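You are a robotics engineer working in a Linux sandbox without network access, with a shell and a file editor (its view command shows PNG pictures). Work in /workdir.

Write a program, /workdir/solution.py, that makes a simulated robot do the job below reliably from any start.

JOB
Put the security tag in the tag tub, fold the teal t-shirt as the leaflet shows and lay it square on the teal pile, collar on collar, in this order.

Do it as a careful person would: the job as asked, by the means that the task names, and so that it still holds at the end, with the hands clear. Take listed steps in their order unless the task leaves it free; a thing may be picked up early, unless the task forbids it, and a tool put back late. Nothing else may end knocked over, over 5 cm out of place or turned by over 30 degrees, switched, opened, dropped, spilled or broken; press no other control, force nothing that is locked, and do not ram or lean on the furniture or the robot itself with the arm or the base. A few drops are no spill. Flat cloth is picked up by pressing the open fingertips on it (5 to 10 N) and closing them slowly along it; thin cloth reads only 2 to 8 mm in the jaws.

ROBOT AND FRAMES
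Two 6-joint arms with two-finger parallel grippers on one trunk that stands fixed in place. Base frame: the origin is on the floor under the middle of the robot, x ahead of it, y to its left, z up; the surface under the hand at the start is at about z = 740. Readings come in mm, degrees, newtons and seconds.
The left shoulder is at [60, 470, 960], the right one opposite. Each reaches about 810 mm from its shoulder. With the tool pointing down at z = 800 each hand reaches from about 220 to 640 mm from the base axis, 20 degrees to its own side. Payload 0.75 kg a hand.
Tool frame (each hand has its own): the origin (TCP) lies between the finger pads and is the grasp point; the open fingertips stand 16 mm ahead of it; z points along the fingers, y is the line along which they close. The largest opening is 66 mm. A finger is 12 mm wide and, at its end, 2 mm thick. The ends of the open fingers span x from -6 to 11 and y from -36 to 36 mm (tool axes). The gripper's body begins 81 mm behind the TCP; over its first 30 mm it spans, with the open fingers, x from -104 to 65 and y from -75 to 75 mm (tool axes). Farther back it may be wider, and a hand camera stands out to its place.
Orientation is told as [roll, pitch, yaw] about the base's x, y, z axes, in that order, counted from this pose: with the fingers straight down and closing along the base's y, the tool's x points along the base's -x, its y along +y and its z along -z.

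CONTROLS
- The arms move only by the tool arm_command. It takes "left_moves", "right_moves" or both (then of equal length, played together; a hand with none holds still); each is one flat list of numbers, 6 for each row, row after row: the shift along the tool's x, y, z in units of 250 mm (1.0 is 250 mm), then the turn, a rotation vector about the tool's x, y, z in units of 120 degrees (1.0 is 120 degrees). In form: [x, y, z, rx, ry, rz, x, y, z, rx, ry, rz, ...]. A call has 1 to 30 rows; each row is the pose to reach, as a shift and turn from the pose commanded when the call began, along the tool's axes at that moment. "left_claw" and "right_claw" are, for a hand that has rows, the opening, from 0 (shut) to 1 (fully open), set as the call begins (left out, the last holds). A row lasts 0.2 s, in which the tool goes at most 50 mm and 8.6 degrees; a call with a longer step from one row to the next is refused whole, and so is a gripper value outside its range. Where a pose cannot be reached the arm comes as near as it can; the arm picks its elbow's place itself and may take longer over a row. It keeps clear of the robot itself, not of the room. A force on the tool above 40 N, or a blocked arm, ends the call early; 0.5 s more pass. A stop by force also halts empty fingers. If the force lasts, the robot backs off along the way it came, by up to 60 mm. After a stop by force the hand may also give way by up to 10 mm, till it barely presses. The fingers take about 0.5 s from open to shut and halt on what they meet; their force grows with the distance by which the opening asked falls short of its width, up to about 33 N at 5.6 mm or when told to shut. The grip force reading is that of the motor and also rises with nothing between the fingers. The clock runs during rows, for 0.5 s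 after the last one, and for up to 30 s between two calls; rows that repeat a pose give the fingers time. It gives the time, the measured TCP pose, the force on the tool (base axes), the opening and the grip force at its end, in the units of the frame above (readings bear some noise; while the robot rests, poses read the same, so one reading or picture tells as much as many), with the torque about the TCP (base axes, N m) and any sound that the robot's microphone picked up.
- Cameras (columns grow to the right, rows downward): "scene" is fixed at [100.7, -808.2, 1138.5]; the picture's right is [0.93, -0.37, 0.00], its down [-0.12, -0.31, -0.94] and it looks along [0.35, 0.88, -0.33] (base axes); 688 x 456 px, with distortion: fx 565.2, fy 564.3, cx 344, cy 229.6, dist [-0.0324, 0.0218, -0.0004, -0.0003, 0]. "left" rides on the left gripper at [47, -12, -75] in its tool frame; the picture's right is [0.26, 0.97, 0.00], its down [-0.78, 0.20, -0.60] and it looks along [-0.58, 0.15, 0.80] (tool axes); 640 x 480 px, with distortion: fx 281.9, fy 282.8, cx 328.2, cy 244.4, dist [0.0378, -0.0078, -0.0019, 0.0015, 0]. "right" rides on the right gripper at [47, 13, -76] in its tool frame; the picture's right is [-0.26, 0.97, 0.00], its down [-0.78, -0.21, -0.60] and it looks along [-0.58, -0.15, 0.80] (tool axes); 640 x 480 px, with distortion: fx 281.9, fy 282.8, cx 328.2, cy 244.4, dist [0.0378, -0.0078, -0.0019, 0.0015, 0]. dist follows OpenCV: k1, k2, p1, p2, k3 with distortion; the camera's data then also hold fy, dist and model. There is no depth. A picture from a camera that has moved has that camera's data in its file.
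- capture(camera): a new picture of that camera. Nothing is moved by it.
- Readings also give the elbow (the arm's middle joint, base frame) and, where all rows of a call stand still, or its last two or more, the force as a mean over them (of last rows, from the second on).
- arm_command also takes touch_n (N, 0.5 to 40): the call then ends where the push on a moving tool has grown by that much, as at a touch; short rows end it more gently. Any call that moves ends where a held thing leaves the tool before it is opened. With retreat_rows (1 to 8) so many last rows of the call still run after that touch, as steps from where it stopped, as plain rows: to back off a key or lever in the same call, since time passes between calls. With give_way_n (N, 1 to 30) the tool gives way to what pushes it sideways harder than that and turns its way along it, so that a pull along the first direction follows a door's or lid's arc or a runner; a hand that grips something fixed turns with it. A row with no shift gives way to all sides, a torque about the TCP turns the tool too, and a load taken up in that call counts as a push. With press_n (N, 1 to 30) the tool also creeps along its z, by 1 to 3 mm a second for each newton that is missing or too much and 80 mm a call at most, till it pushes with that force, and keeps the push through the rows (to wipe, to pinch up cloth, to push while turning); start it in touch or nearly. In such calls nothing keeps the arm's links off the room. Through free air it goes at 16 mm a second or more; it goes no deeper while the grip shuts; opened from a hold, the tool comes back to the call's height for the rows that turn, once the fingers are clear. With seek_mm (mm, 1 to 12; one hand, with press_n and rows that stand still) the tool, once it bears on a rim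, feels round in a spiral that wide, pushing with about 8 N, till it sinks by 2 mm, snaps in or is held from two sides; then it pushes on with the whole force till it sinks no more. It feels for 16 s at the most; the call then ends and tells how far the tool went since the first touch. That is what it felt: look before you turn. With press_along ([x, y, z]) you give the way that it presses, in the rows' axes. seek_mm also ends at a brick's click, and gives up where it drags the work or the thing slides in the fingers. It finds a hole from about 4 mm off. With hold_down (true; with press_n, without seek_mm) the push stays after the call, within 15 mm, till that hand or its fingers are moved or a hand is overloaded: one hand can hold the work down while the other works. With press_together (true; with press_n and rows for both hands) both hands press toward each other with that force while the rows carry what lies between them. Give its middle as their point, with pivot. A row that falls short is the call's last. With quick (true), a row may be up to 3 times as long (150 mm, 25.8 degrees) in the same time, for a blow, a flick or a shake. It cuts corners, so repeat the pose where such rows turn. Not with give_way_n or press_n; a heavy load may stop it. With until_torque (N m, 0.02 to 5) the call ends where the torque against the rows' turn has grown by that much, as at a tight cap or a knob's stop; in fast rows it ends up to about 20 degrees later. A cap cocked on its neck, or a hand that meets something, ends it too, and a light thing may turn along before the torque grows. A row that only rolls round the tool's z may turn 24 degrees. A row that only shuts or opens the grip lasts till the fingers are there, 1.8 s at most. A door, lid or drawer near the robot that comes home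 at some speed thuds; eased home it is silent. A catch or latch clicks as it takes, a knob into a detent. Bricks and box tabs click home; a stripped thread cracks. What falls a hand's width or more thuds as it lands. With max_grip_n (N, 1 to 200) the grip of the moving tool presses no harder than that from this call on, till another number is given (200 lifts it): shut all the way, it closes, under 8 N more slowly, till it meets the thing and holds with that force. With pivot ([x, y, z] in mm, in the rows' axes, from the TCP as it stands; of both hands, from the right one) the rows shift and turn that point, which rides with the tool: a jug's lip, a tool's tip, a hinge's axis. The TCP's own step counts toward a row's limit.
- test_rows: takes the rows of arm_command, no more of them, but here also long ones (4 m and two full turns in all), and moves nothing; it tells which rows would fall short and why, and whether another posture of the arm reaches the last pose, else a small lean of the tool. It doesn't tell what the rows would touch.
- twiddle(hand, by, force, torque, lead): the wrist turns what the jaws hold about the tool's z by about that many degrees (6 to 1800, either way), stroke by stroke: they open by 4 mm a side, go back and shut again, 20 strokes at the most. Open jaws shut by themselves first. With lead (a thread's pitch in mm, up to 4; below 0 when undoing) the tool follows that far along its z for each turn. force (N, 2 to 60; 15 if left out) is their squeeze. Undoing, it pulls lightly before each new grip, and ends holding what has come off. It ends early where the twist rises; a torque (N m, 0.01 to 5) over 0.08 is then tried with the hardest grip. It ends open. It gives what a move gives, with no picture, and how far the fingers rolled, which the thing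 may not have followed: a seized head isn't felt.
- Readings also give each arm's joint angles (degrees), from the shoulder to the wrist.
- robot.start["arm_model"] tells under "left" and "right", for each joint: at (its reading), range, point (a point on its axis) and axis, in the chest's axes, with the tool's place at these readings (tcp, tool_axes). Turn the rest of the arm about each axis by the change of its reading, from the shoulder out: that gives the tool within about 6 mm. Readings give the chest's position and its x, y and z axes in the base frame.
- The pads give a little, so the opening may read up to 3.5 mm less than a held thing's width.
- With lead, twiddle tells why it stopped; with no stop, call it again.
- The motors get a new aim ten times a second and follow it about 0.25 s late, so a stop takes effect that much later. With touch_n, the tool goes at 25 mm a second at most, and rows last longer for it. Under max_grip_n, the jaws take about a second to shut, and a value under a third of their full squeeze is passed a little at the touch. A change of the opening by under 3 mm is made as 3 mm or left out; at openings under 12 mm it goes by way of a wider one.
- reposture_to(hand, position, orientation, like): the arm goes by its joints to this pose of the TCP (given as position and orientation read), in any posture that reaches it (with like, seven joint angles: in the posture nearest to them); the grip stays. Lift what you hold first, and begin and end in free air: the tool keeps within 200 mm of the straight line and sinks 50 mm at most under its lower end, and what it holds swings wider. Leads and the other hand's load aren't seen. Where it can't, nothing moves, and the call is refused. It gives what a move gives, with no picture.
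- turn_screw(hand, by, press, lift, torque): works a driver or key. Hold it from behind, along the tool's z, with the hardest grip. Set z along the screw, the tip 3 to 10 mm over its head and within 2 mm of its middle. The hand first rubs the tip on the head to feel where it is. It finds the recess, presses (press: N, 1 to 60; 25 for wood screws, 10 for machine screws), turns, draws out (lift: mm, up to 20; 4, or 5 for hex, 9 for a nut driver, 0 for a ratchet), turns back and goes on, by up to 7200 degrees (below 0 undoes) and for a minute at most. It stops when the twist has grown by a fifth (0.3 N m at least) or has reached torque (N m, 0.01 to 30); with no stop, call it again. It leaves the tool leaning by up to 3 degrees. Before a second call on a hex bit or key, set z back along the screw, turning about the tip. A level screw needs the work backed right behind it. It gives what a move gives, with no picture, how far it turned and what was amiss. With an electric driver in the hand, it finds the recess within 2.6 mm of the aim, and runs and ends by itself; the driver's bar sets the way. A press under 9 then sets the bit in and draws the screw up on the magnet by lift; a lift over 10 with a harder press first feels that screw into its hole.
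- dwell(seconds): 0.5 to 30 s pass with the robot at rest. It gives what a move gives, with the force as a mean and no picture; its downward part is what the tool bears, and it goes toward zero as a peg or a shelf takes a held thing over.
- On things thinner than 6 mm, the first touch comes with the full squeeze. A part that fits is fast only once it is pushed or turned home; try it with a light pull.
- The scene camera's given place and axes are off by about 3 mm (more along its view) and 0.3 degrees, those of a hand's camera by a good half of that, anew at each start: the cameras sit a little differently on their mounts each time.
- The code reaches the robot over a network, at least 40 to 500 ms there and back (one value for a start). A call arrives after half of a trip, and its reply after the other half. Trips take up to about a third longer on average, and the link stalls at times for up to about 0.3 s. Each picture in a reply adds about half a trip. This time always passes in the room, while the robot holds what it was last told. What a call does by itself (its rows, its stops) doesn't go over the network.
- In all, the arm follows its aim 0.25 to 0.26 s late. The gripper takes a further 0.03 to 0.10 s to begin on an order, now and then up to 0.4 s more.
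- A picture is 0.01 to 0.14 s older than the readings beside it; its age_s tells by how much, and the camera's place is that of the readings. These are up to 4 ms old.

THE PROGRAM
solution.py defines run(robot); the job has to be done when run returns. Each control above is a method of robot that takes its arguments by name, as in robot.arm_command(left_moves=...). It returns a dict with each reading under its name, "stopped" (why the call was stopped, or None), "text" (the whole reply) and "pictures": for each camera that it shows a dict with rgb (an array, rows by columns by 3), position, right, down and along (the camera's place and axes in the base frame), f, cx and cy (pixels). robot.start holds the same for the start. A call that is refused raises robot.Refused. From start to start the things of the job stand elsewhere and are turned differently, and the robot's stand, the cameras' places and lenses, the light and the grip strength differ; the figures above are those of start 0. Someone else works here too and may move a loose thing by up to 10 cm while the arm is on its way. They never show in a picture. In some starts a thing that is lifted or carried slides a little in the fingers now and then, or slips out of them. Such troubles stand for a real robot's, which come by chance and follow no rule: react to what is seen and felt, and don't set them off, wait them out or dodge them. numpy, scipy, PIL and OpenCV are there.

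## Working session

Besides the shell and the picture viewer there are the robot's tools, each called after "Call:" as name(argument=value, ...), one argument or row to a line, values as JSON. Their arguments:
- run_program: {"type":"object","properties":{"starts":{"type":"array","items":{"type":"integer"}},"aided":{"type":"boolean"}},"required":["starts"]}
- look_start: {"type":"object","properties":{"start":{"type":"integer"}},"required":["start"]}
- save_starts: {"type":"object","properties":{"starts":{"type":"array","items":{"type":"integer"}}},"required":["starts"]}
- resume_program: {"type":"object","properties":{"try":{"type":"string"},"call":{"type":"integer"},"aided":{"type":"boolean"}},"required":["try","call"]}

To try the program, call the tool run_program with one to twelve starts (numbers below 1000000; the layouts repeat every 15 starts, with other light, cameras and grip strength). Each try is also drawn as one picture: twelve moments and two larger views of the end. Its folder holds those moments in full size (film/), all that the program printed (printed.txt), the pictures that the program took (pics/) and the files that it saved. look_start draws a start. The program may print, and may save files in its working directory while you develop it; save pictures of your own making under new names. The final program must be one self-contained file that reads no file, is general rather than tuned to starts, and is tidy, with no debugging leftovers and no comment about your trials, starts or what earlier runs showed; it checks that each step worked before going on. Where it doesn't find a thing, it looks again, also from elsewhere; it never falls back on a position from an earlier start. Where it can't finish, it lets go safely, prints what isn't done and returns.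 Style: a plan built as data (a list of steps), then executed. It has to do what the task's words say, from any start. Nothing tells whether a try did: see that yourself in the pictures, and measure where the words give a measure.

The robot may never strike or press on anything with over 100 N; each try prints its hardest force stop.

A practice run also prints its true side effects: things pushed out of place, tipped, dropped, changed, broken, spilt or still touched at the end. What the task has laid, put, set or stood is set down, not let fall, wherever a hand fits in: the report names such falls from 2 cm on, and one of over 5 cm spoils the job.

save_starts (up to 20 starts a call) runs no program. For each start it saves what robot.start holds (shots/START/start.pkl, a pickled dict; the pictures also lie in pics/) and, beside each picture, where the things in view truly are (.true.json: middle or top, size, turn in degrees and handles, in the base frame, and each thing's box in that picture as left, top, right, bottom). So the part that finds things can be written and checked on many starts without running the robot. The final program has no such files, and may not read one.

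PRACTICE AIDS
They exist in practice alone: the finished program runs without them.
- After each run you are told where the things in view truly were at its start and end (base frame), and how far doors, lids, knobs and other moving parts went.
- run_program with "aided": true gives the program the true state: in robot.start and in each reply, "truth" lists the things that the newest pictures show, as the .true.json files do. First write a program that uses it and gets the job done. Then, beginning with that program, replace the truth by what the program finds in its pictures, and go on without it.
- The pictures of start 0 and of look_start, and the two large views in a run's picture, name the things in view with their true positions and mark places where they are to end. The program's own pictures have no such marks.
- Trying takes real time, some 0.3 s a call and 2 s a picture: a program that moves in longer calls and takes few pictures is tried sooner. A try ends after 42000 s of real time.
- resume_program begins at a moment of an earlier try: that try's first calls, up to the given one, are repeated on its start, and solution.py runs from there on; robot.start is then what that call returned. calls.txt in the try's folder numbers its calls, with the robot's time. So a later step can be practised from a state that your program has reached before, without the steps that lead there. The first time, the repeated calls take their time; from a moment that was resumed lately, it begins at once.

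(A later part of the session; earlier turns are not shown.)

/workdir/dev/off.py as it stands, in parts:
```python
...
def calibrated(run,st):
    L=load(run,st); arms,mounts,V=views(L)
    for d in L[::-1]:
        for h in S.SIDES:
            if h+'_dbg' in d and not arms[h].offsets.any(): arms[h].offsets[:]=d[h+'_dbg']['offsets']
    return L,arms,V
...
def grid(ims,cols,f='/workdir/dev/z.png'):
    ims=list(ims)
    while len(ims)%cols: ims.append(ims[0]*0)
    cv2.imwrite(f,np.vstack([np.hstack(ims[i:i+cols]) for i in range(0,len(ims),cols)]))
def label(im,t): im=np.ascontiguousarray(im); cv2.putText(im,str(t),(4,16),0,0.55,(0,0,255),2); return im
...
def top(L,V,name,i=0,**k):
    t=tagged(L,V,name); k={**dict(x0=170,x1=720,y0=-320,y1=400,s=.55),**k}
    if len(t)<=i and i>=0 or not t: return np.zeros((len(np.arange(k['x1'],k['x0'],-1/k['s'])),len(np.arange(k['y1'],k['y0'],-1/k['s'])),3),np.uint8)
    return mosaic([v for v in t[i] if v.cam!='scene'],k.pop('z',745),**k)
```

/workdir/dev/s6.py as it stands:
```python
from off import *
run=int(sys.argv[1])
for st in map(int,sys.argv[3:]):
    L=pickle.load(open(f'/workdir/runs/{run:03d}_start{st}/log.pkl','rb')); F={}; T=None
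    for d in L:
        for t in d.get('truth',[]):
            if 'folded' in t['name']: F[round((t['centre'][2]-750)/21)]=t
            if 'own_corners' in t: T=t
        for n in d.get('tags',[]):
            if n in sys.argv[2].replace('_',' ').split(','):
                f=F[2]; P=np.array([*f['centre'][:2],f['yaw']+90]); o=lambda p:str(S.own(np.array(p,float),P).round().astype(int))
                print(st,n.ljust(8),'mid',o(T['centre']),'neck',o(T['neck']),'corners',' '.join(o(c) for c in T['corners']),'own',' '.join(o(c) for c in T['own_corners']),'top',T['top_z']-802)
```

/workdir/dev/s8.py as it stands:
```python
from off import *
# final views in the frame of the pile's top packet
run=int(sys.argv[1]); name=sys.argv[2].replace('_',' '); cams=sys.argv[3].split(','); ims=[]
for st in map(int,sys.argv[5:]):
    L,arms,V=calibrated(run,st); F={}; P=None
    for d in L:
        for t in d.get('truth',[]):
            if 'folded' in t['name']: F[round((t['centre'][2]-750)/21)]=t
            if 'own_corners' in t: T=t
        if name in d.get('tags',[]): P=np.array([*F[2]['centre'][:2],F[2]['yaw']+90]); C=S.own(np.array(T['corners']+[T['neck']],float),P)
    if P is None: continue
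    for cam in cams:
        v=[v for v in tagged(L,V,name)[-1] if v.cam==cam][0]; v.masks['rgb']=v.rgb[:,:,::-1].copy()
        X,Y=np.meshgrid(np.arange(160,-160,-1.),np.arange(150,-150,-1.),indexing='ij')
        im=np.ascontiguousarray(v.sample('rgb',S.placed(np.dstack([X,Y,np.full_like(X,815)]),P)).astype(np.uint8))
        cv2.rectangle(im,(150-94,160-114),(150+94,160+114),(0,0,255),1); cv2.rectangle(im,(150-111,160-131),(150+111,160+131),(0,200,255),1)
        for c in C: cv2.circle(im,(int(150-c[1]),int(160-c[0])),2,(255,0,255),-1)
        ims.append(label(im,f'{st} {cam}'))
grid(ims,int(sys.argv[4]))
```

Call:
run_program(
  starts=[0,1,2,3,5,6,7,9,10,11,12,14],
  aided=true,
)

```text
start 0: the program ran to its end; ended at 308 s after 164 calls; force stops 0; side effects: none; picture: runs/015_start0/film.png
truly, at the start (base frame, mm): security tag middle [411.0, 321.0, 751.0], turned -129.0 degrees; tag tub top [371.0, -288.0, 744.0], turned -61.0 degrees; teal t-shirt middle [501.0, 142.0, 744.0], its own corners (two of the hem, then the upper outer ends) [[294.0, 305.0, 745.0], [593.0, 162.0, 747.0], [618.0, -115.0, 743.0], [543.0, 382.0, 741.0]], the middle of its top edge [666.0, 147.0, 742.0], 75% lying open; tag tub middle [371.0, -288.0, 760.0], turned -61.0 degrees; folded teal t-shirt middle [610.0, -310.0, 792.0], turned -62.0 degrees; folded teal t-shirt middle [612.0, -307.0, 771.0], turned -61.0 degrees; folded teal t-shirt middle [611.0, -316.0, 750.0], turned -64.0 degrees
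truly, at the end (base frame, mm): security tag middle [369.0, -286.0, 755.0], turned 169.0 degrees; teal t-shirt middle [599.0, -320.0, 814.0], its own corners (two of the hem, then the upper outer ends) [[659.0, -269.0, 818.0], [680.0, -304.0, 814.0], [681.0, -356.0, 812.0], [646.0, -227.0, 809.0]], the middle of its top edge [710.0, -298.0, 804.0], 31% lying open; folded teal t-shirt middle [600.0, -318.0, 792.0], turned -63.0 degrees; folded teal t-shirt middle [604.0, -316.0, 771.0], turned -62.0 degrees; folded teal t-shirt middle [603.0, -317.0, 750.0], turned -65.0 degrees; tag tub middle [371.0, -288.0, 760.0], turned -61.0 degrees
Done.

start 1: the program ran to its end; ended at 379 s after 183 calls; force stops 0; side effects: none; picture: runs/015_start1/film.png
truly, at the start (base frame, mm): security tag middle [270.0, 297.0, 751.0], turned 86.0 degrees; tag tub top [343.0, -331.0, 744.0], turned -99.0 degrees; teal t-shirt middle [430.0, 76.0, 744.0], its own corners (two of the hem, then the upper outer ends) [[225.0, 241.0, 746.0], [522.0, 95.0, 747.0], [544.0, -182.0, 743.0], [474.0, 316.0, 741.0]], the middle of its top edge [596.0, 79.0, 742.0], 75% lying open; tag tub middle [343.0, -331.0, 760.0], turned -99.0 degrees; folded teal t-shirt middle [566.0, -370.0, 792.0], turned -75.0 degrees; folded teal t-shirt middle [571.0, -362.0, 771.0], turned -74.0 degrees; folded teal t-shirt middle [568.0, -368.0, 750.0], turned -76.0 degrees; folding leaflet middle [762.0, -4.0, 873.0], turned -89.0 degrees
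truly, at the end (base frame, mm): security tag middle [346.0, -330.0, 755.0], turned -149.0 degrees; teal t-shirt middle [560.0, -373.0, 814.0], its own corners (two of the hem, then the upper outer ends) [[613.0, -334.0, 812.0], [623.0, -380.0, 812.0], [642.0, -432.0, 808.0], [635.0, -371.0, 804.0]], the middle of its top edge [677.0, -347.0, 802.0], 30% lying open; folded teal t-shirt middle [565.0, -376.0, 792.0], turned -78.0 degrees; folded teal t-shirt middle [570.0, -368.0, 771.0], turned -76.0 degrees; folded teal t-shirt middle [566.0, -368.0, 750.0], turned -78.0 degrees; tag tub middle [343.0, -331.0, 760.0], turned -99.0 degrees
fold hem and collar together, face up: the fingers missed the cloth
fold hem and collar together, face up: the folded shirt has not the right size
Done.

start 2: the program ran to its end; ended at 274 s after 163 calls; force stops 0; side effects: none; picture: runs/015_start2/film.png
truly, at the start (base frame, mm): security tag middle [474.0, 412.0, 751.0], turned 11.0 degrees; tag tub top [327.0, -330.0, 744.0], turned -95.0 degrees; teal t-shirt middle [499.0, 60.0, 744.0], its own corners (two of the hem, then the upper outer ends) [[304.0, 239.0, 746.0], [592.0, 73.0, 747.0], [595.0, -205.0, 742.0], [559.0, 297.0, 741.0]], the middle of its top edge [664.0, 52.0, 742.0], 75% lying open; tag tub middle [327.0, -330.0, 760.0], turned -95.0 degrees
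truly, at the end (base frame, mm): security tag middle [321.0, -334.0, 755.0], turned 36.0 degrees; tag tub top [327.0, -330.0, 744.0], turned -95.0 degrees; teal t-shirt middle [511.0, -426.0, 815.0], its own corners (two of the hem, then the upper outer ends) [[581.0, -419.0, 815.0], [580.0, -432.0, 817.0], [537.0, -510.0, 807.0], [589.0, -436.0, 823.0]], the middle of its top edge [622.0, -450.0, 808.0], 27% lying open; folded teal t-shirt middle [517.0, -423.0, 792.0], turned -92.0 degrees; folded teal t-shirt middle [522.0, -420.0, 771.0], turned -90.0 degrees; folded teal t-shirt middle [518.0, -422.0, 750.0], turned -91.0 degrees; tag tub middle [327.0, -330.0, 760.0], turned -95.0 degrees
Done.

start 3: the program ran to its end; ended at 311 s after 178 calls; force stops 1, the hardest at 40 N; side effects: none; picture: runs/015_start3/film.png
truly, at the start (base frame, mm): security tag middle [327.0, 425.0, 751.0], turned 36.0 degrees; tag tub top [269.0, -329.0, 744.0], turned -92.0 degrees; teal t-shirt middle [442.0, 114.0, 744.0], its own corners (two of the hem, then the upper outer ends) [[229.0, 269.0, 746.0], [533.0, 138.0, 747.0], [569.0, -137.0, 743.0], [474.0, 356.0, 741.0]], the middle of its top edge [607.0, 126.0, 742.0], 75% lying open; tag tub middle [269.0, -329.0, 760.0], turned -92.0 degrees; folded teal t-shirt middle [500.0, -337.0, 792.0], turned -68.0 degrees
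truly, at the end (base frame, mm): security tag middle [266.0, -331.0, 755.0], turned 38.0 degrees; tag tub top [269.0, -329.0, 744.0], turned -92.0 degrees; teal t-shirt middle [519.0, -317.0, 816.0], its own corners (two of the hem, then the upper outer ends) [[556.0, -277.0, 815.0], [584.0, -320.0, 826.0], [578.0, -361.0, 811.0], [587.0, -302.0, 816.0]], the middle of its top edge [626.0, -266.0, 795.0], 30% lying open; folded teal t-shirt middle [519.0, -321.0, 792.0], turned -71.0 degrees; folded teal t-shirt middle [514.0, -326.0, 771.0], turned -68.0 degrees; folded teal t-shirt middle [512.0, -328.0, 750.0], turned -71.0 degrees; tag tub middle [269.0, -329.0, 760.0], turned -92.0 degrees
lay the shirt on the pile: a move ended early: stopped in row 3 (right hand): the force on the tool passed its limit at 40 N (the readings are from after the stop); the commanded pose is now the measured one
lay the shirt on the pile: the shirt is not on the pile
lay the shirt on the pile: the shirt juts out 52 mm over the pile
lay the shirt on the pile: the pile is not to be seen
Not done: lay the shirt on the pile.

start 5: the program ran to its end; ended at 342 s after 164 calls; force stops 0; side effects: none; picture: runs/015_start5/film.png
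truly, at the start (base frame, mm): security tag middle [388.0, 349.0, 751.0], turned -172.0 degrees; tag tub top [242.0, -412.0, 744.0], turned -84.0 degrees; teal t-shirt middle [414.0, 80.0, 744.0], its own corners (two of the hem, then the upper outer ends) [[212.0, 250.0, 746.0], [506.0, 97.0, 747.0], [522.0, -181.0, 743.0], [463.0, 318.0, 741.0]], the middle of its top edge [579.0, 79.0, 742.0], 75% lying open; folded teal t-shirt middle [447.0, -402.0, 792.0], turned -76.0 degrees; folded teal t-shirt middle [452.0, -393.0, 771.0], turned -75.0 degrees; folded teal t-shirt middle [449.0, -399.0, 750.0], turned -77.0 degrees; tag tub middle [242.0, -412.0, 760.0], turned -84.0 degrees; folding leaflet middle [738.0, -92.0, 873.0], turned -89.0 degrees
truly, at the end (base frame, mm): security tag middle [244.0, -411.0, 755.0], turned 148.0 degrees; tag tub top [250.0, -408.0, 744.0], turned -82.0 degrees; teal t-shirt middle [457.0, -412.0, 815.0], its own corners (two of the hem, then the upper outer ends) [[508.0, -359.0, 812.0], [535.0, -436.0, 810.0], [504.0, -463.0, 812.0], [517.0, -432.0, 829.0]], the middle of its top edge [579.0, -419.0, 803.0], 29% lying open; folded teal t-shirt middle [462.0, -401.0, 792.0], turned -80.0 degrees; folded teal t-shirt middle [466.0, -392.0, 771.0], turned -78.0 degrees; folded teal t-shirt middle [462.0, -393.0, 750.0], turned -80.0 degrees; tag tub middle [250.0, -408.0, 760.0], turned -82.0 degrees
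Done.

start 6: the program ran to its end; ended at 272 s after 164 calls; force stops 0; side effects: none; picture: runs/015_start6/film.png
truly, at the start (base frame, mm): security tag middle [329.0, 346.0, 751.0], turned -101.0 degrees; tag tub top [282.0, -323.0, 744.0], turned -103.0 degrees; teal t-shirt middle [478.0, 105.0, 744.0], its own corners (two of the hem, then the upper outer ends) [[244.0, 227.0, 746.0], [564.0, 141.0, 747.0], [640.0, -126.0, 743.0], [474.0, 349.0, 741.0]], the middle of its top edge [639.0, 140.0, 742.0], 75% lying open; tag tub middle [282.0, -323.0, 760.0], turned -103.0 degrees; folded teal t-shirt middle [491.0, -322.0, 792.0], turned -93.0 degrees; folded teal t-shirt middle [497.0, -319.0, 771.0], turned -92.0 degrees; folded teal t-shirt middle [491.0, -327.0, 750.0], turned -94.0 degrees
truly, at the end (base frame, mm): security tag middle [277.0, -322.0, 755.0], turned 26.0 degrees; tag tub top [282.0, -323.0, 744.0], turned -103.0 degrees; teal t-shirt middle [485.0, -329.0, 816.0], its own corners (two of the hem, then the upper outer ends) [[552.0, -319.0, 819.0], [532.0, -347.0, 821.0], [526.0, -373.0, 814.0], [562.0, -327.0, 807.0]], the middle of its top edge [594.0, -361.0, 803.0], 30% lying open; folded teal t-shirt middle [486.0, -325.0, 792.0], turned -96.0 degrees; folded teal t-shirt middle [491.0, -326.0, 771.0], turned -94.0 degrees; folded teal t-shirt middle [487.0, -327.0, 750.0], turned -96.0 degrees; tag tub middle [282.0, -323.0, 760.0], turned -103.0 degrees
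Done.

start 7: the program ran to its end; ended at 313 s after 166 calls; force stops 0; side effects: none; picture: runs/015_start7/film.png
truly, at the start (base frame, mm): security tag middle [335.0, 352.0, 751.0], turned 105.0 degrees; tag tub top [326.0, -330.0, 744.0], turned -89.0 degrees; teal t-shirt middle [489.0, 132.0, 744.0], its own corners (two of the hem, then the upper outer ends) [[277.0, 289.0, 746.0], [581.0, 155.0, 747.0], [613.0, -121.0, 742.0], [524.0, 374.0, 741.0]], the middle of its top edge [654.0, 142.0, 742.0], 75% lying open; tag tub middle [326.0, -330.0, 760.0], turned -89.0 degrees; folded teal t-shirt middle [558.0, -319.0, 792.0], turned -107.0 degrees; folded teal t-shirt middle [563.0, -319.0, 771.0], turned -106.0 degrees; folded teal t-shirt middle [556.0, -321.0, 750.0], turned -109.0 degrees
truly, at the end (base frame, mm): security tag middle [328.0, -337.0, 755.0], turned 143.0 degrees; tag tub top [326.0, -330.0, 744.0], turned -89.0 degrees; teal t-shirt middle [569.0, -320.0, 815.0], its own corners (two of the hem, then the upper outer ends) [[627.0, -327.0, 809.0], [631.0, -357.0, 819.0], [609.0, -401.0, 817.0], [624.0, -317.0, 812.0]], the middle of its top edge [683.0, -332.0, 804.0], 30% lying open; folded teal t-shirt middle [581.0, -316.0, 792.0], turned -98.0 degrees; folded teal t-shirt middle [586.0, -310.0, 771.0], turned -92.0 degrees; folded teal t-shirt middle [583.0, -307.0, 750.0], turned -92.0 degrees; tag tub middle [326.0, -330.0, 760.0], turned -89.0 degrees
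slide the pile back to its place: the right hand cannot reach [ 606. -215.  752.]
Done.

start 9: the program ran to its end; ended at 323 s after 165 calls; force stops 0; side effects: none; picture: runs/015_start9/film.png
truly, at the start (base frame, mm): security tag middle [346.0, 301.0, 751.0], turned -79.0 degrees; tag tub top [260.0, -351.0, 744.0], turned -85.0 degrees; teal t-shirt middle [431.0, 35.0, 744.0], its own corners (two of the hem, then the upper outer ends) [[229.0, 204.0, 746.0], [524.0, 52.0, 747.0], [540.0, -226.0, 743.0], [481.0, 274.0, 741.0]], the middle of its top edge [597.0, 34.0, 742.0], 75% lying open; tag tub middle [260.0, -351.0, 760.0], turned -85.0 degrees; folded teal t-shirt middle [468.0, -371.0, 792.0], turned -71.0 degrees; folded teal t-shirt middle [472.0, -365.0, 771.0], turned -70.0 degrees
truly, at the end (base frame, mm): security tag middle [257.0, -347.0, 755.0], turned -37.0 degrees; tag tub top [260.0, -351.0, 744.0], turned -85.0 degrees; teal t-shirt middle [451.0, -380.0, 816.0], its own corners (two of the hem, then the upper outer ends) [[508.0, -336.0, 813.0], [529.0, -380.0, 816.0], [512.0, -404.0, 811.0], [503.0, -329.0, 813.0]], the middle of its top edge [561.0, -352.0, 805.0], 30% lying open; folded teal t-shirt middle [462.0, -377.0, 792.0], turned -75.0 degrees; folded teal t-shirt middle [465.0, -371.0, 771.0], turned -73.0 degrees; folded teal t-shirt middle [462.0, -371.0, 750.0], turned -75.0 degrees; tag tub middle [260.0, -351.0, 760.0], turned -85.0 degrees; folding leaflet middle [708.0, 44.0, 873.0], turned -89.0 degrees
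Done.

start 10: the program ran to its end; ended at 114 s after 89 calls; force stops 0; side effects: none; picture: runs/015_start10/film.png
truly, at the start (base frame, mm): security tag middle [419.0, 319.0, 751.0], turned -7.0 degrees; tag tub top [305.0, -334.0, 744.0], turned -117.0 degrees; teal t-shirt middle [434.0, -29.0, 744.0], its own corners (two of the hem, then the upper outer ends) [[224.0, 129.0, 746.0], [526.0, -6.0, 747.0], [557.0, -283.0, 743.0], [470.0, 212.0, 741.0]], the middle of its top edge [600.0, -20.0, 742.0], 75% lying open; tag tub middle [305.0, -334.0, 760.0], turned -117.0 degrees; folded teal t-shirt middle [526.0, -467.0, 792.0], turned -96.0 degrees; folded teal t-shirt middle [532.0, -466.0, 771.0], turned -94.0 degrees; folded teal t-shirt middle [525.0, -474.0, 750.0], turned -97.0 degrees
truly, at the end (base frame, mm): security tag middle [301.0, -333.0, 755.0], turned 12.0 degrees; tag tub top [305.0, -334.0, 744.0], turned -117.0 degrees; teal t-shirt middle [388.0, 101.0, 745.0], its own corners (two of the hem, then the upper outer ends) [[348.0, 312.0, 752.0], [512.0, 329.0, 742.0], [594.0, 9.0, 741.0], [378.0, -8.0, 745.0]], the middle of its top edge [362.0, -94.0, 742.0], 78% lying open
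fold its far side and sleeve in: the right hand cannot reach [594.  25. 728.]
fold its far side and sleeve in: the sides of the shirt are not folded in
fold its far side and sleeve in: the right hand cannot reach [592.  26. 728.]
fold its far side and sleeve in: the sides of the shirt are not folded in
fold its far side and sleeve in: the right hand cannot reach [589.  27. 728.]
fold its far side and sleeve in: the sides of the shirt are not folded in
Not done: fold its far side and sleeve in; fold hem and collar together, face up; draw the folded shirt aside; slide the pile within reach of both hands; lay the shirt on the pile.

start 11: the program ran to its end; ended at 337 s after 186 calls; force stops 0; side effects: none; picture: runs/015_start11/film.png
truly, at the start (base frame, mm): security tag middle [233.0, 430.0, 751.0], turned 63.0 degrees; tag tub top [236.0, -293.0, 744.0], turned -90.0 degrees; teal t-shirt middle [433.0, 118.0, 744.0], its own corners (two of the hem, then the upper outer ends) [[203.0, 247.0, 744.0], [521.0, 152.0, 747.0], [585.0, -119.0, 743.0], [439.0, 362.0, 741.0]], the middle of its top edge [596.0, 147.0, 742.0], 75% lying open; tag tub middle [236.0, -293.0, 760.0], turned -90.0 degrees; folded teal t-shirt middle [433.0, -312.0, 792.0], turned -90.0 degrees; folded teal t-shirt middle [441.0, -307.0, 771.0], turned -89.0 degrees; folded teal t-shirt middle [433.0, -315.0, 750.0], turned -92.0 degrees
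truly, at the end (base frame, mm): security tag middle [237.0, -293.0, 755.0], turned -140.0 degrees; tag tub top [241.0, -294.0, 744.0], turned -88.0 degrees; teal t-shirt middle [433.0, -315.0, 816.0], its own corners (two of the hem, then the upper outer ends) [[495.0, -296.0, 809.0], [493.0, -320.0, 812.0], [489.0, -344.0, 813.0], [484.0, -257.0, 813.0]], the middle of its top edge [552.0, -335.0, 813.0], 28% lying open; folded teal t-shirt middle [442.0, -315.0, 792.0], turned -93.0 degrees; folded teal t-shirt middle [446.0, -313.0, 771.0], turned -91.0 degrees; folded teal t-shirt middle [443.0, -314.0, 750.0], turned -93.0 degrees; tag tub middle [241.0, -294.0, 760.0], turned -88.0 degrees
fold hem and collar together, face up: the fingers missed the cloth
fold hem and collar together, face up: the folded shirt has not the right size
Done.

start 12: the program ran to its end; ended at 294 s after 164 calls; force stops 0; side effects: none; picture: runs/015_start12/film.png
truly, at the start (base frame, mm): security tag middle [410.0, 323.0, 751.0], turned 26.0 degrees; tag tub top [264.0, -344.0, 744.0], turned -95.0 degrees; teal t-shirt middle [431.0, 1.0, 744.0], its own corners (two of the hem, then the upper outer ends) [[221.0, 162.0, 745.0], [522.0, 23.0, 747.0], [551.0, -254.0, 743.0], [469.0, 242.0, 741.0]], the middle of its top edge [596.0, 8.0, 742.0], 75% lying open; tag tub middle [264.0, -344.0, 760.0], turned -95.0 degrees; folded teal t-shirt middle [482.0, -482.0, 792.0], turned -73.0 degrees; folded teal t-shirt middle [486.0, -475.0, 771.0], turned -72.0 degrees
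truly, at the end (base frame, mm): security tag middle [258.0, -347.0, 755.0], turned 38.0 degrees; tag tub top [264.0, -344.0, 744.0], turned -95.0 degrees; teal t-shirt middle [464.0, -490.0, 814.0], its own corners (two of the hem, then the upper outer ends) [[531.0, -458.0, 812.0], [553.0, -499.0, 813.0], [507.0, -473.0, 807.0], [431.0, -471.0, 812.0]], the middle of its top edge [575.0, -454.0, 804.0], 31% lying open; folded teal t-shirt middle [475.0, -484.0, 792.0], turned -75.0 degrees; folded teal t-shirt middle [479.0, -478.0, 771.0], turned -74.0 degrees; folded teal t-shirt middle [475.0, -478.0, 750.0], turned -76.0 degrees; tag tub middle [264.0, -344.0, 760.0], turned -95.0 degrees
Done.

start 14: the program ran to its end; ended at 334 s after 169 calls; force stops 0; side effects: none; picture: runs/015_start14/film.png
truly, at the start (base frame, mm): security tag middle [354.0, 405.0, 751.0], turned -120.0 degrees; tag tub top [256.0, -289.0, 744.0], turned -67.0 degrees; teal t-shirt middle [443.0, 178.0, 744.0], its own corners (two of the hem, then the upper outer ends) [[223.0, 324.0, 746.0], [533.0, 205.0, 747.0], [580.0, -69.0, 743.0], [465.0, 421.0, 741.0]], the middle of its top edge [608.0, 196.0, 742.0], 75% lying open; folding leaflet middle [742.0, 157.0, 873.0], turned -97.0 degrees; tag tub middle [256.0, -289.0, 760.0], turned -67.0 degrees; folded teal t-shirt middle [476.0, -328.0, 792.0], turned -98.0 degrees; folded teal t-shirt middle [482.0, -329.0, 771.0], turned -96.0 degrees
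truly, at the end (base frame, mm): security tag middle [258.0, -289.0, 755.0], turned -17.0 degrees; teal t-shirt middle [467.0, -343.0, 807.0], its own corners (two of the hem, then the upper outer ends) [[494.0, -310.0, 811.0], [493.0, -417.0, 809.0], [453.0, -453.0, 741.0], [545.0, -294.0, 803.0]], the middle of its top edge [589.0, -377.0, 801.0], 37% lying open; folded teal t-shirt middle [482.0, -335.0, 792.0], turned -100.0 degrees; folded teal t-shirt middle [486.0, -336.0, 771.0], turned -99.0 degrees; folded teal t-shirt middle [481.0, -337.0, 750.0], turned -100.0 degrees; tag tub middle [256.0, -289.0, 760.0], turned -67.0 degrees; folding leaflet middle [742.0, 157.0, 873.0], turned -97.0 degrees
lay the shirt on the pile: the shirt juts out 45 mm over the pile
lay the shirt on the pile: a part of the shirt is not where it should be
Not done: lay the shirt on the pile.
```

```bash
cd /workdir/dev; A="0 1 2 3 5 6 7 9 11 12 14"; python3 s6.py 15 ov_laid,ov_end $A 2>&1 | cut -c1-200; python3 s8.py 15 ov_laid right 4 $A; for s in 0 1 2 3 5 6 7 9 10 11 12 14; do echo "== $s"; grep -E "^   (lying|half|strip|hem|packet|overhang)" ../runs/015_start$s/notes.txt | sed -E 's/([0-9]\.[0-9])[0-9]+/\1/g' | tr -s ' ' | tr '\n' ';'; echo; done
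```

```text
0 ov laid  mid [-3 -1] neck [106 -32] corners [  94 -117] [110  87] [-102   74] [-110  -83] own [74 17] [ 77 -23] [ 55 -70] [81 61] top 35.0
0 ov end   mid [-2 -1] neck [107 -32] corners [  94 -117] [110  86] [-90  83] [-110  -83] own [75 17] [ 78 -24] [ 55 -71] [82 60] top 35.0
1 ov laid  mid [-5  4] neck [114   3] corners [110 -92] [ 94 112] [-115   82] [-107  -87] own [56 31] [ 55 -16] [ 63 -72] [ 68 -10] top 34.0
1 ov end   mid [-4  4] neck [116   5] corners [112 -90] [ 90 113] [-114   84] [-106  -86] own [56 31] [ 56 -16] [ 64 -71] [ 70 -10] top 33.0
2 ov laid  mid [-5 -3] neck [107 -25] corners [109 -94] [89 95] [-107   75] [-110  -75] own [65  6] [63 -8] [ 24 -87] [ 74 -11] top 34.0
2 ov end   mid [-6 -3] neck [106 -23] corners [87 96] [-109   74] [-110  -77] [109 -92] own [64  6] [63 -7] [ 23 -86] [ 72 -10] top 34.0
3 ov laid  mid [1 7] neck [119  21] corners [125 -83] [ 89 117] [-111   81] [-76 -90] own [49 33] [ 62 -17] [ 44 -53] [70 -1] top 40.0
3 ov end   mid [1 4] neck [119  17] corners [124 -88] [ 87 114] [-110   79] [-77 -92] own [49 30] [ 62 -20] [ 43 -57] [70 -4] top 40.0
5 ov laid  mid [ -7 -10] neck [112 -40] corners [ 116 -100] [110  73] [-110   81] [-107  -94] own [53 33] [ 65 -48] [ 29 -69] [ 48 -41] top 34.0
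5 ov end   mid [ -7 -10] neck [112 -38] corners [117 -98] [110  74] [-111   80] [-105  -95] own [53 33] [ 66 -47] [ 31 -68] [ 49 -40] top 34.0
6 ov laid  mid [-1 -5] neck [111 -26] corners [ 104 -115] [100 106] [-101   81] [-100  -87] own [65 12] [ 48 -17] [ 46 -44] [77  5] top 37.0
6 ov end   mid [-1 -4] neck [111 -25] corners [ 99 107] [-101   81] [-100  -87] [ 105 -115] own [65 13] [ 48 -17] [ 45 -44] [76  6] top 37.0
7 ov laid  mid [-10  -4] neck [104  -4] corners [103 -96] [ 86 108] [-110   81] [-108  -90] own [49 -3] [ 56 -33] [ 40 -79] [46  5] top 37.0
7 ov end   mid [-11  -6] neck [103  -2] corners [ 80 107] [-113   78] [-107  -94] [104 -95] own [47 -4] [ 55 -34] [ 40 -80] [43  5] top 37.0
9 ov laid  mid [-10  -1] neck [101  -2] corners [107 -99] [ 71 118] [-113   69] [-112  -92] own [55 28] [ 65 -21] [ 42 -39] [52 35] top 39.0
9 ov end   mid [-11   0] neck [102  -1] corners [107 -98] [ 67 115] [-114   70] [-113  -92] own [55 28] [ 64 -20] [ 41 -39] [52 36] top 39.0
11 ov laid  mid [-9 -1] neck [111 -16] corners [  98 -104] [101  85] [-108   85] [-115  -74] own [52 22] [51 -3] [ 48 -27] [37 60] top 38.0
11 ov end   mid [-9  0] neck [111 -14] corners [103  85] [-109   85] [-115  -74] [ 100 -103] own [52 22] [51 -2] [ 48 -27] [39 60] top 38.0
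12 ov laid  mid [-13  -3] neck [103   3] corners [ 107 -101] [ 78 100] [-118   80] [-101 -106] own [60 10] [ 71 -35] [34  1] [-39  23] top 31.0
12 ov end   mid [-12  -3] neck [104   3] corners [ 108 -100] [ 77 102] [-118   79] [-100 -106] own [61 11] [ 71 -35] [34  2] [-39  24] top 32.0
14 ov laid  mid [-13 -11] neck [109 -26] corners [127 -78] [ 89 104] [-130   79] [-116  -77] own [ 8 27] [ 24 -80] [  -9 -129] [56 49] top 37.0
14 ov end   mid [-13 -10] neck [113 -23] corners [103  94] [-130   78] [-115  -77] [128 -78] own [ 7 27] [ 25 -79] [  -8 -121] [55 51] top 36.0
== 0
 lying [351.3 -7.9 -94.8] 75 31.9; half [347.1 -8.5 -92.8] 140 near [80.1 83.9] tip [ -2.7 245.2] corner [-325.3 161.8]; strip [371.6 111.6 -94.3] 425.4 [160.9 170.4]; hem 70.0 -126.1 aside 12.4 end -142.1; packet [370.7 -14.9 83.8] 217.9 [167.2 160.2] 624.0; packet [431.1 152.4 33.3] 219.2 [192. 165.5] 208.0; packet [431.4 152.8 33.4] 218.8 [193.7 167.2] 336.0; overhang [-0.4 14.2 5.1 15.4] 736.0;
== 1
 lying [347.6 -11.9 -93.5] 103 18.5; half [342.3 -7.8 -92.5] 147 near [82.7 79.2] tip [ -2.6 244.6] corner [-328.6 159.3]; strip [369.1 113.1 -94.1] 424.0 [171.7 172.6]; packet [364. 92.6 -92.1] 413.6 [170.7 173.5] 0.0; strip [364.4 96.3 -92.1] 413.6 [171.9 176.2]; hem 74.5 -113.9 aside -2.9 end -125.9; packet [366.4 -21. 93.6] 234.6 [161.2 181.6] 672.0; packet [431.6 154.4 32.9] 231.6 [176.4 180.9] 384.0; packet [432.5 154.7 32.8] 233.0 [176.2 180.5] 432.0; overhang [ 4.7 16.7 3.9 1.7] 704.0;
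== 2
 lying [363.9 -4.6 -92.9] 90 35.8; half [359.7 -2.7 -91.7] 130 near [83.8 95.9] tip [-13.7 240.2] corner [-327.9 158.8]; strip [346.8 99.9 -99.3] 423.4 [157.5 159.1]; hem 80.6 -117.4 aside 4.5 end -133.4; packet [331.8 -32.7 79.3] 220.9 [171.8 166.7] 736.0; packet [431.6 158.8 28.3] 218.2 [172.4 162.5] 768.0; packet [431.5 159.3 27.9] 218.4 [172.2 162.8] 752.0; overhang [-1.9 2.2 2.2 -1.2] 896.0;
== 3
 lying [349.1 -7.1 -91.1] 102 4.8; half [341. 0.4 -92.1] 142 near [91.4 80.3] tip [ -1.9 243.4] corner [-329.4 158.4]; strip [358.6 123.9 -92.3] 423.1 [166.2 170.7]; hem 76.9 -115.1 aside 4.3 end -131.1; packet [356.8 3. 86.2] 233.8 [173.4 183.1] 960.0; packet [433.4 126.1 63.2] 236.5 [172. 188.3] 848.0; packet [433.1 127. 63.5] 236.0 [169.5 183.4] 800.0; packet [429.1 128.5 59.5] 239.7 [157.2 184.7] 656.0; overhang [14.8 9.4 8.8 51.9] 880.0;
== 5
 lying [349.1 -3.8 -91. ] 95 4.0; half [354.7 -7.7 -87.3] 105 near [74.9 96.4] tip [ -4.7 242.8] corner [-328.6 163.5]; strip [354.7 116.9 -92.2] 418.5 [163.3 160.7]; hem 70.3 -125.8 aside 1.7 end -141.8; packet [346.5 -15. 89.1] 218.0 [177. 181.7] 832.0; packet [426. 156.7 30.4] 219.4 [179.6 178.1] 768.0; packet [426.5 156.2 30.1] 220.0 [180.1 176.6] 832.0; overhang [ 4.9 -4.5 2.8 6.7] 1008.0;
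== 6
 lying [346.3 -14.5 -93.8] 90 19.0; half [336.9 -11.9 -93.6] 143 near [87.4 81.1] tip [ -2.6 248. ] corner [-329.1 161. ]; strip [359.7 111.3 -94.3] 421.2 [163.5 167.1]; hem 77.9 -119.8 aside 11.6 end -135.8; packet [365.3 -40.6 91.3] 203.3 [169. 167.9] 624.0; packet [433.9 159.9 27.2] 207.7 [177.5 170. ] 576.0; packet [435.8 161.2 27.3] 211.9 [177.1 169. ] 688.0; overhang [-1.6 5.4 1.3 16.4] 976.0;
== 7
 lying [352.5 -4.2 -92.5] 100 18.0; half [343.2 -3.8 -92.4] 142 near [87.6 82.9] tip [ -5.4 243.2] corner [-329.3 157.3]; strip [359.2 116.5 -93.7] 424.0 [172.9 176.2]; hem 76.5 -119.4 aside -0.5 end -135.4; packet [348.5 -15.6 85.1] 222.8 [179.5 174.9] 1056.0; packet [430. 153.1 29.3] 222.7 [181.6 175. ] 1008.0; packet [429.9 154.1 28.5] 223.8 [182.1 175.1] 896.0; overhang [ 0.3 14.6 6.4 5.5] 928.0;
== 9
 lying [338.5 -9.3 -92. ] 77 -3.4; half [345.7 -10.6 -88.9] 119 near [82.2 86.6] tip [ -4.7 243.3] corner [-329.1 165.8]; strip [360.6 109.1 -89.8] 425.9 [168.1 170. ]; hem 85.2 -113.1 aside 22.5 end -129.1; packet [391. -23.3 95.5] 230.7 [186.5 172. ] 880.0; packet [428.5 155.4 28.9] 226.7 [181.6 178.1] 672.0; packet [428.5 155.5 28.9] 227.1 [181.8 177.1] 608.0; overhang [-1.8 24.6 3.8 4.8] 816.0;
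== 10
 lying [360.3 0.5 -91.6] 97 22.2; half [361.4 0. -90.2] 125 near [86.3 95.3] tip [-18.5 242.8] corner [-328. 158.9]; strip [413.4 123.8 -82.9] 415.1 [251.3 321.9]; half [361.6 -0.5 -89.9] 128 near [85.2 95.6] tip [-18.1 243.2] corner [-328.7 159.2]; strip [413.6 123.3 -82.6] 414.0 [250.9 322.9]; half [360.7 0.2 -90.2] 126 near [85.7 96.5] tip [-17.6 242. ] corner [-329.6 157.7]; strip [413.7 123.7 -82.7] 414.7 [251.3 318.9];
== 11
 lying [364.4 -12.8 -96.2] 77 43.0; half [354.9 -16.4 -95.8] 134 near [98.3 82.7] tip [ -6. 245.7] corner [-327.7 159.9]; strip [376.7 99.8 -94.6] 422.2 [171.7 171.7]; packet [368.5 81.7 -93.5] 412.5 [170.2 171.8] 0.0; strip [368.5 82.6 -93.1] 414.6 [172. 175.]; hem 83.5 -107.0 aside 0.3 end -119.0; packet [361.6 -68.5 90. ] 210.9 [171. 158.9] 912.0; packet [436.3 147.2 25.2] 223.2 [169. 165.2] 720.0; packet [437.3 146.9 25. ] 224.9 [168.4 163.6] 752.0; overhang [-4.3 0.1 4.8 7.1] 848.0;
== 12
 lying [341.9 -10.3 -92.2] 145 2.6; half [343.1 -12.7 -90.2] 147 near [82.3 83. ] tip [ 0.4 245.2] corner [-329.8 166.1]; strip [365.2 108.9 -92. ] 424.7 [173.6 177.1]; hem 75.1 -121.6 aside -6.7 end -137.6; packet [349.9 -38.8 86.4] 202.7 [199.5 179.3] 896.0; packet [442.1 163. 30.2] 219.7 [204.7 181.8] 768.0; packet [442.6 163.3 30.1] 221.1 [205.9 181.8] 736.0; overhang [ 1.2 14.4 3.6 12.7] 720.0;
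== 14
 lying [364.4 -2.1 -93.4] 98 39.7; half [363.8 -0.2 -92.4] 124 near [86.3 98.1] tip [-17.4 239.6] corner [-328.2 156.3]; strip [363.1 124.3 -95.8] 420.9 [147.7 161.1]; hem 75.7 -116.6 aside 12.0 end -132.6; packet [365.2 27.1 81.5] 243.2 [169.6 165.7] 864.0; packet [426.5 138.7 46.4] 258.3 [166.6 166.4] 672.0; packet [427.4 138.7 47.2] 256.9 [169. 166.7] 688.0; overhang [15.5 7. 9.7 45.4] 880.0;
```

View /workdir/dev/z.png

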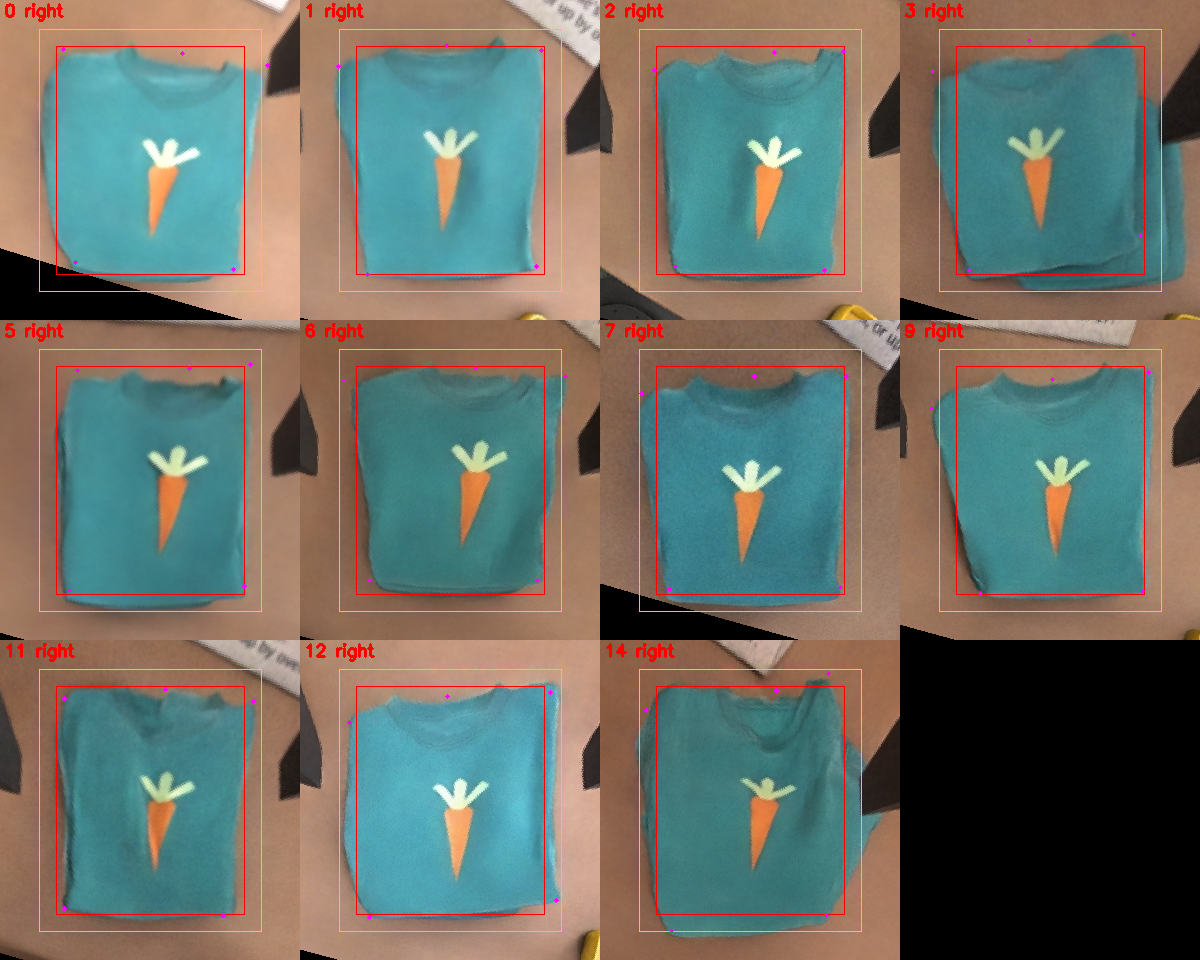

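```bash
cd /workdir/dev; cat > s11.py <<'E'
from off import *
run=int(sys.argv[1]); tags=sys.argv[2].replace('_',' ').split(','); cols=int(sys.argv[3]); ims=[]
for st in map(int,sys.argv[4:]):
    L,arms,V=calibrated(run,st)
    for t in tags:
        k=dict(x0=220,x1=640,y0=-190,y1=370,s=.68)
        im=top(L,V,t,0,**k); im=np.ascontiguousarray(im)
        for x in (300,400,500): cv2.line(im,(0,int((640-x)*.68)),(8,int((640-x)*.68)),(0,255,255),1)
        ims.append(label(im,f'{st} {t}'))
grid(ims,cols)
E
python3 s11.py 15 ov_half,ov_strip,ov_packet,ov_met 4 2 5 14 10 0
```

```text
(no output)
```

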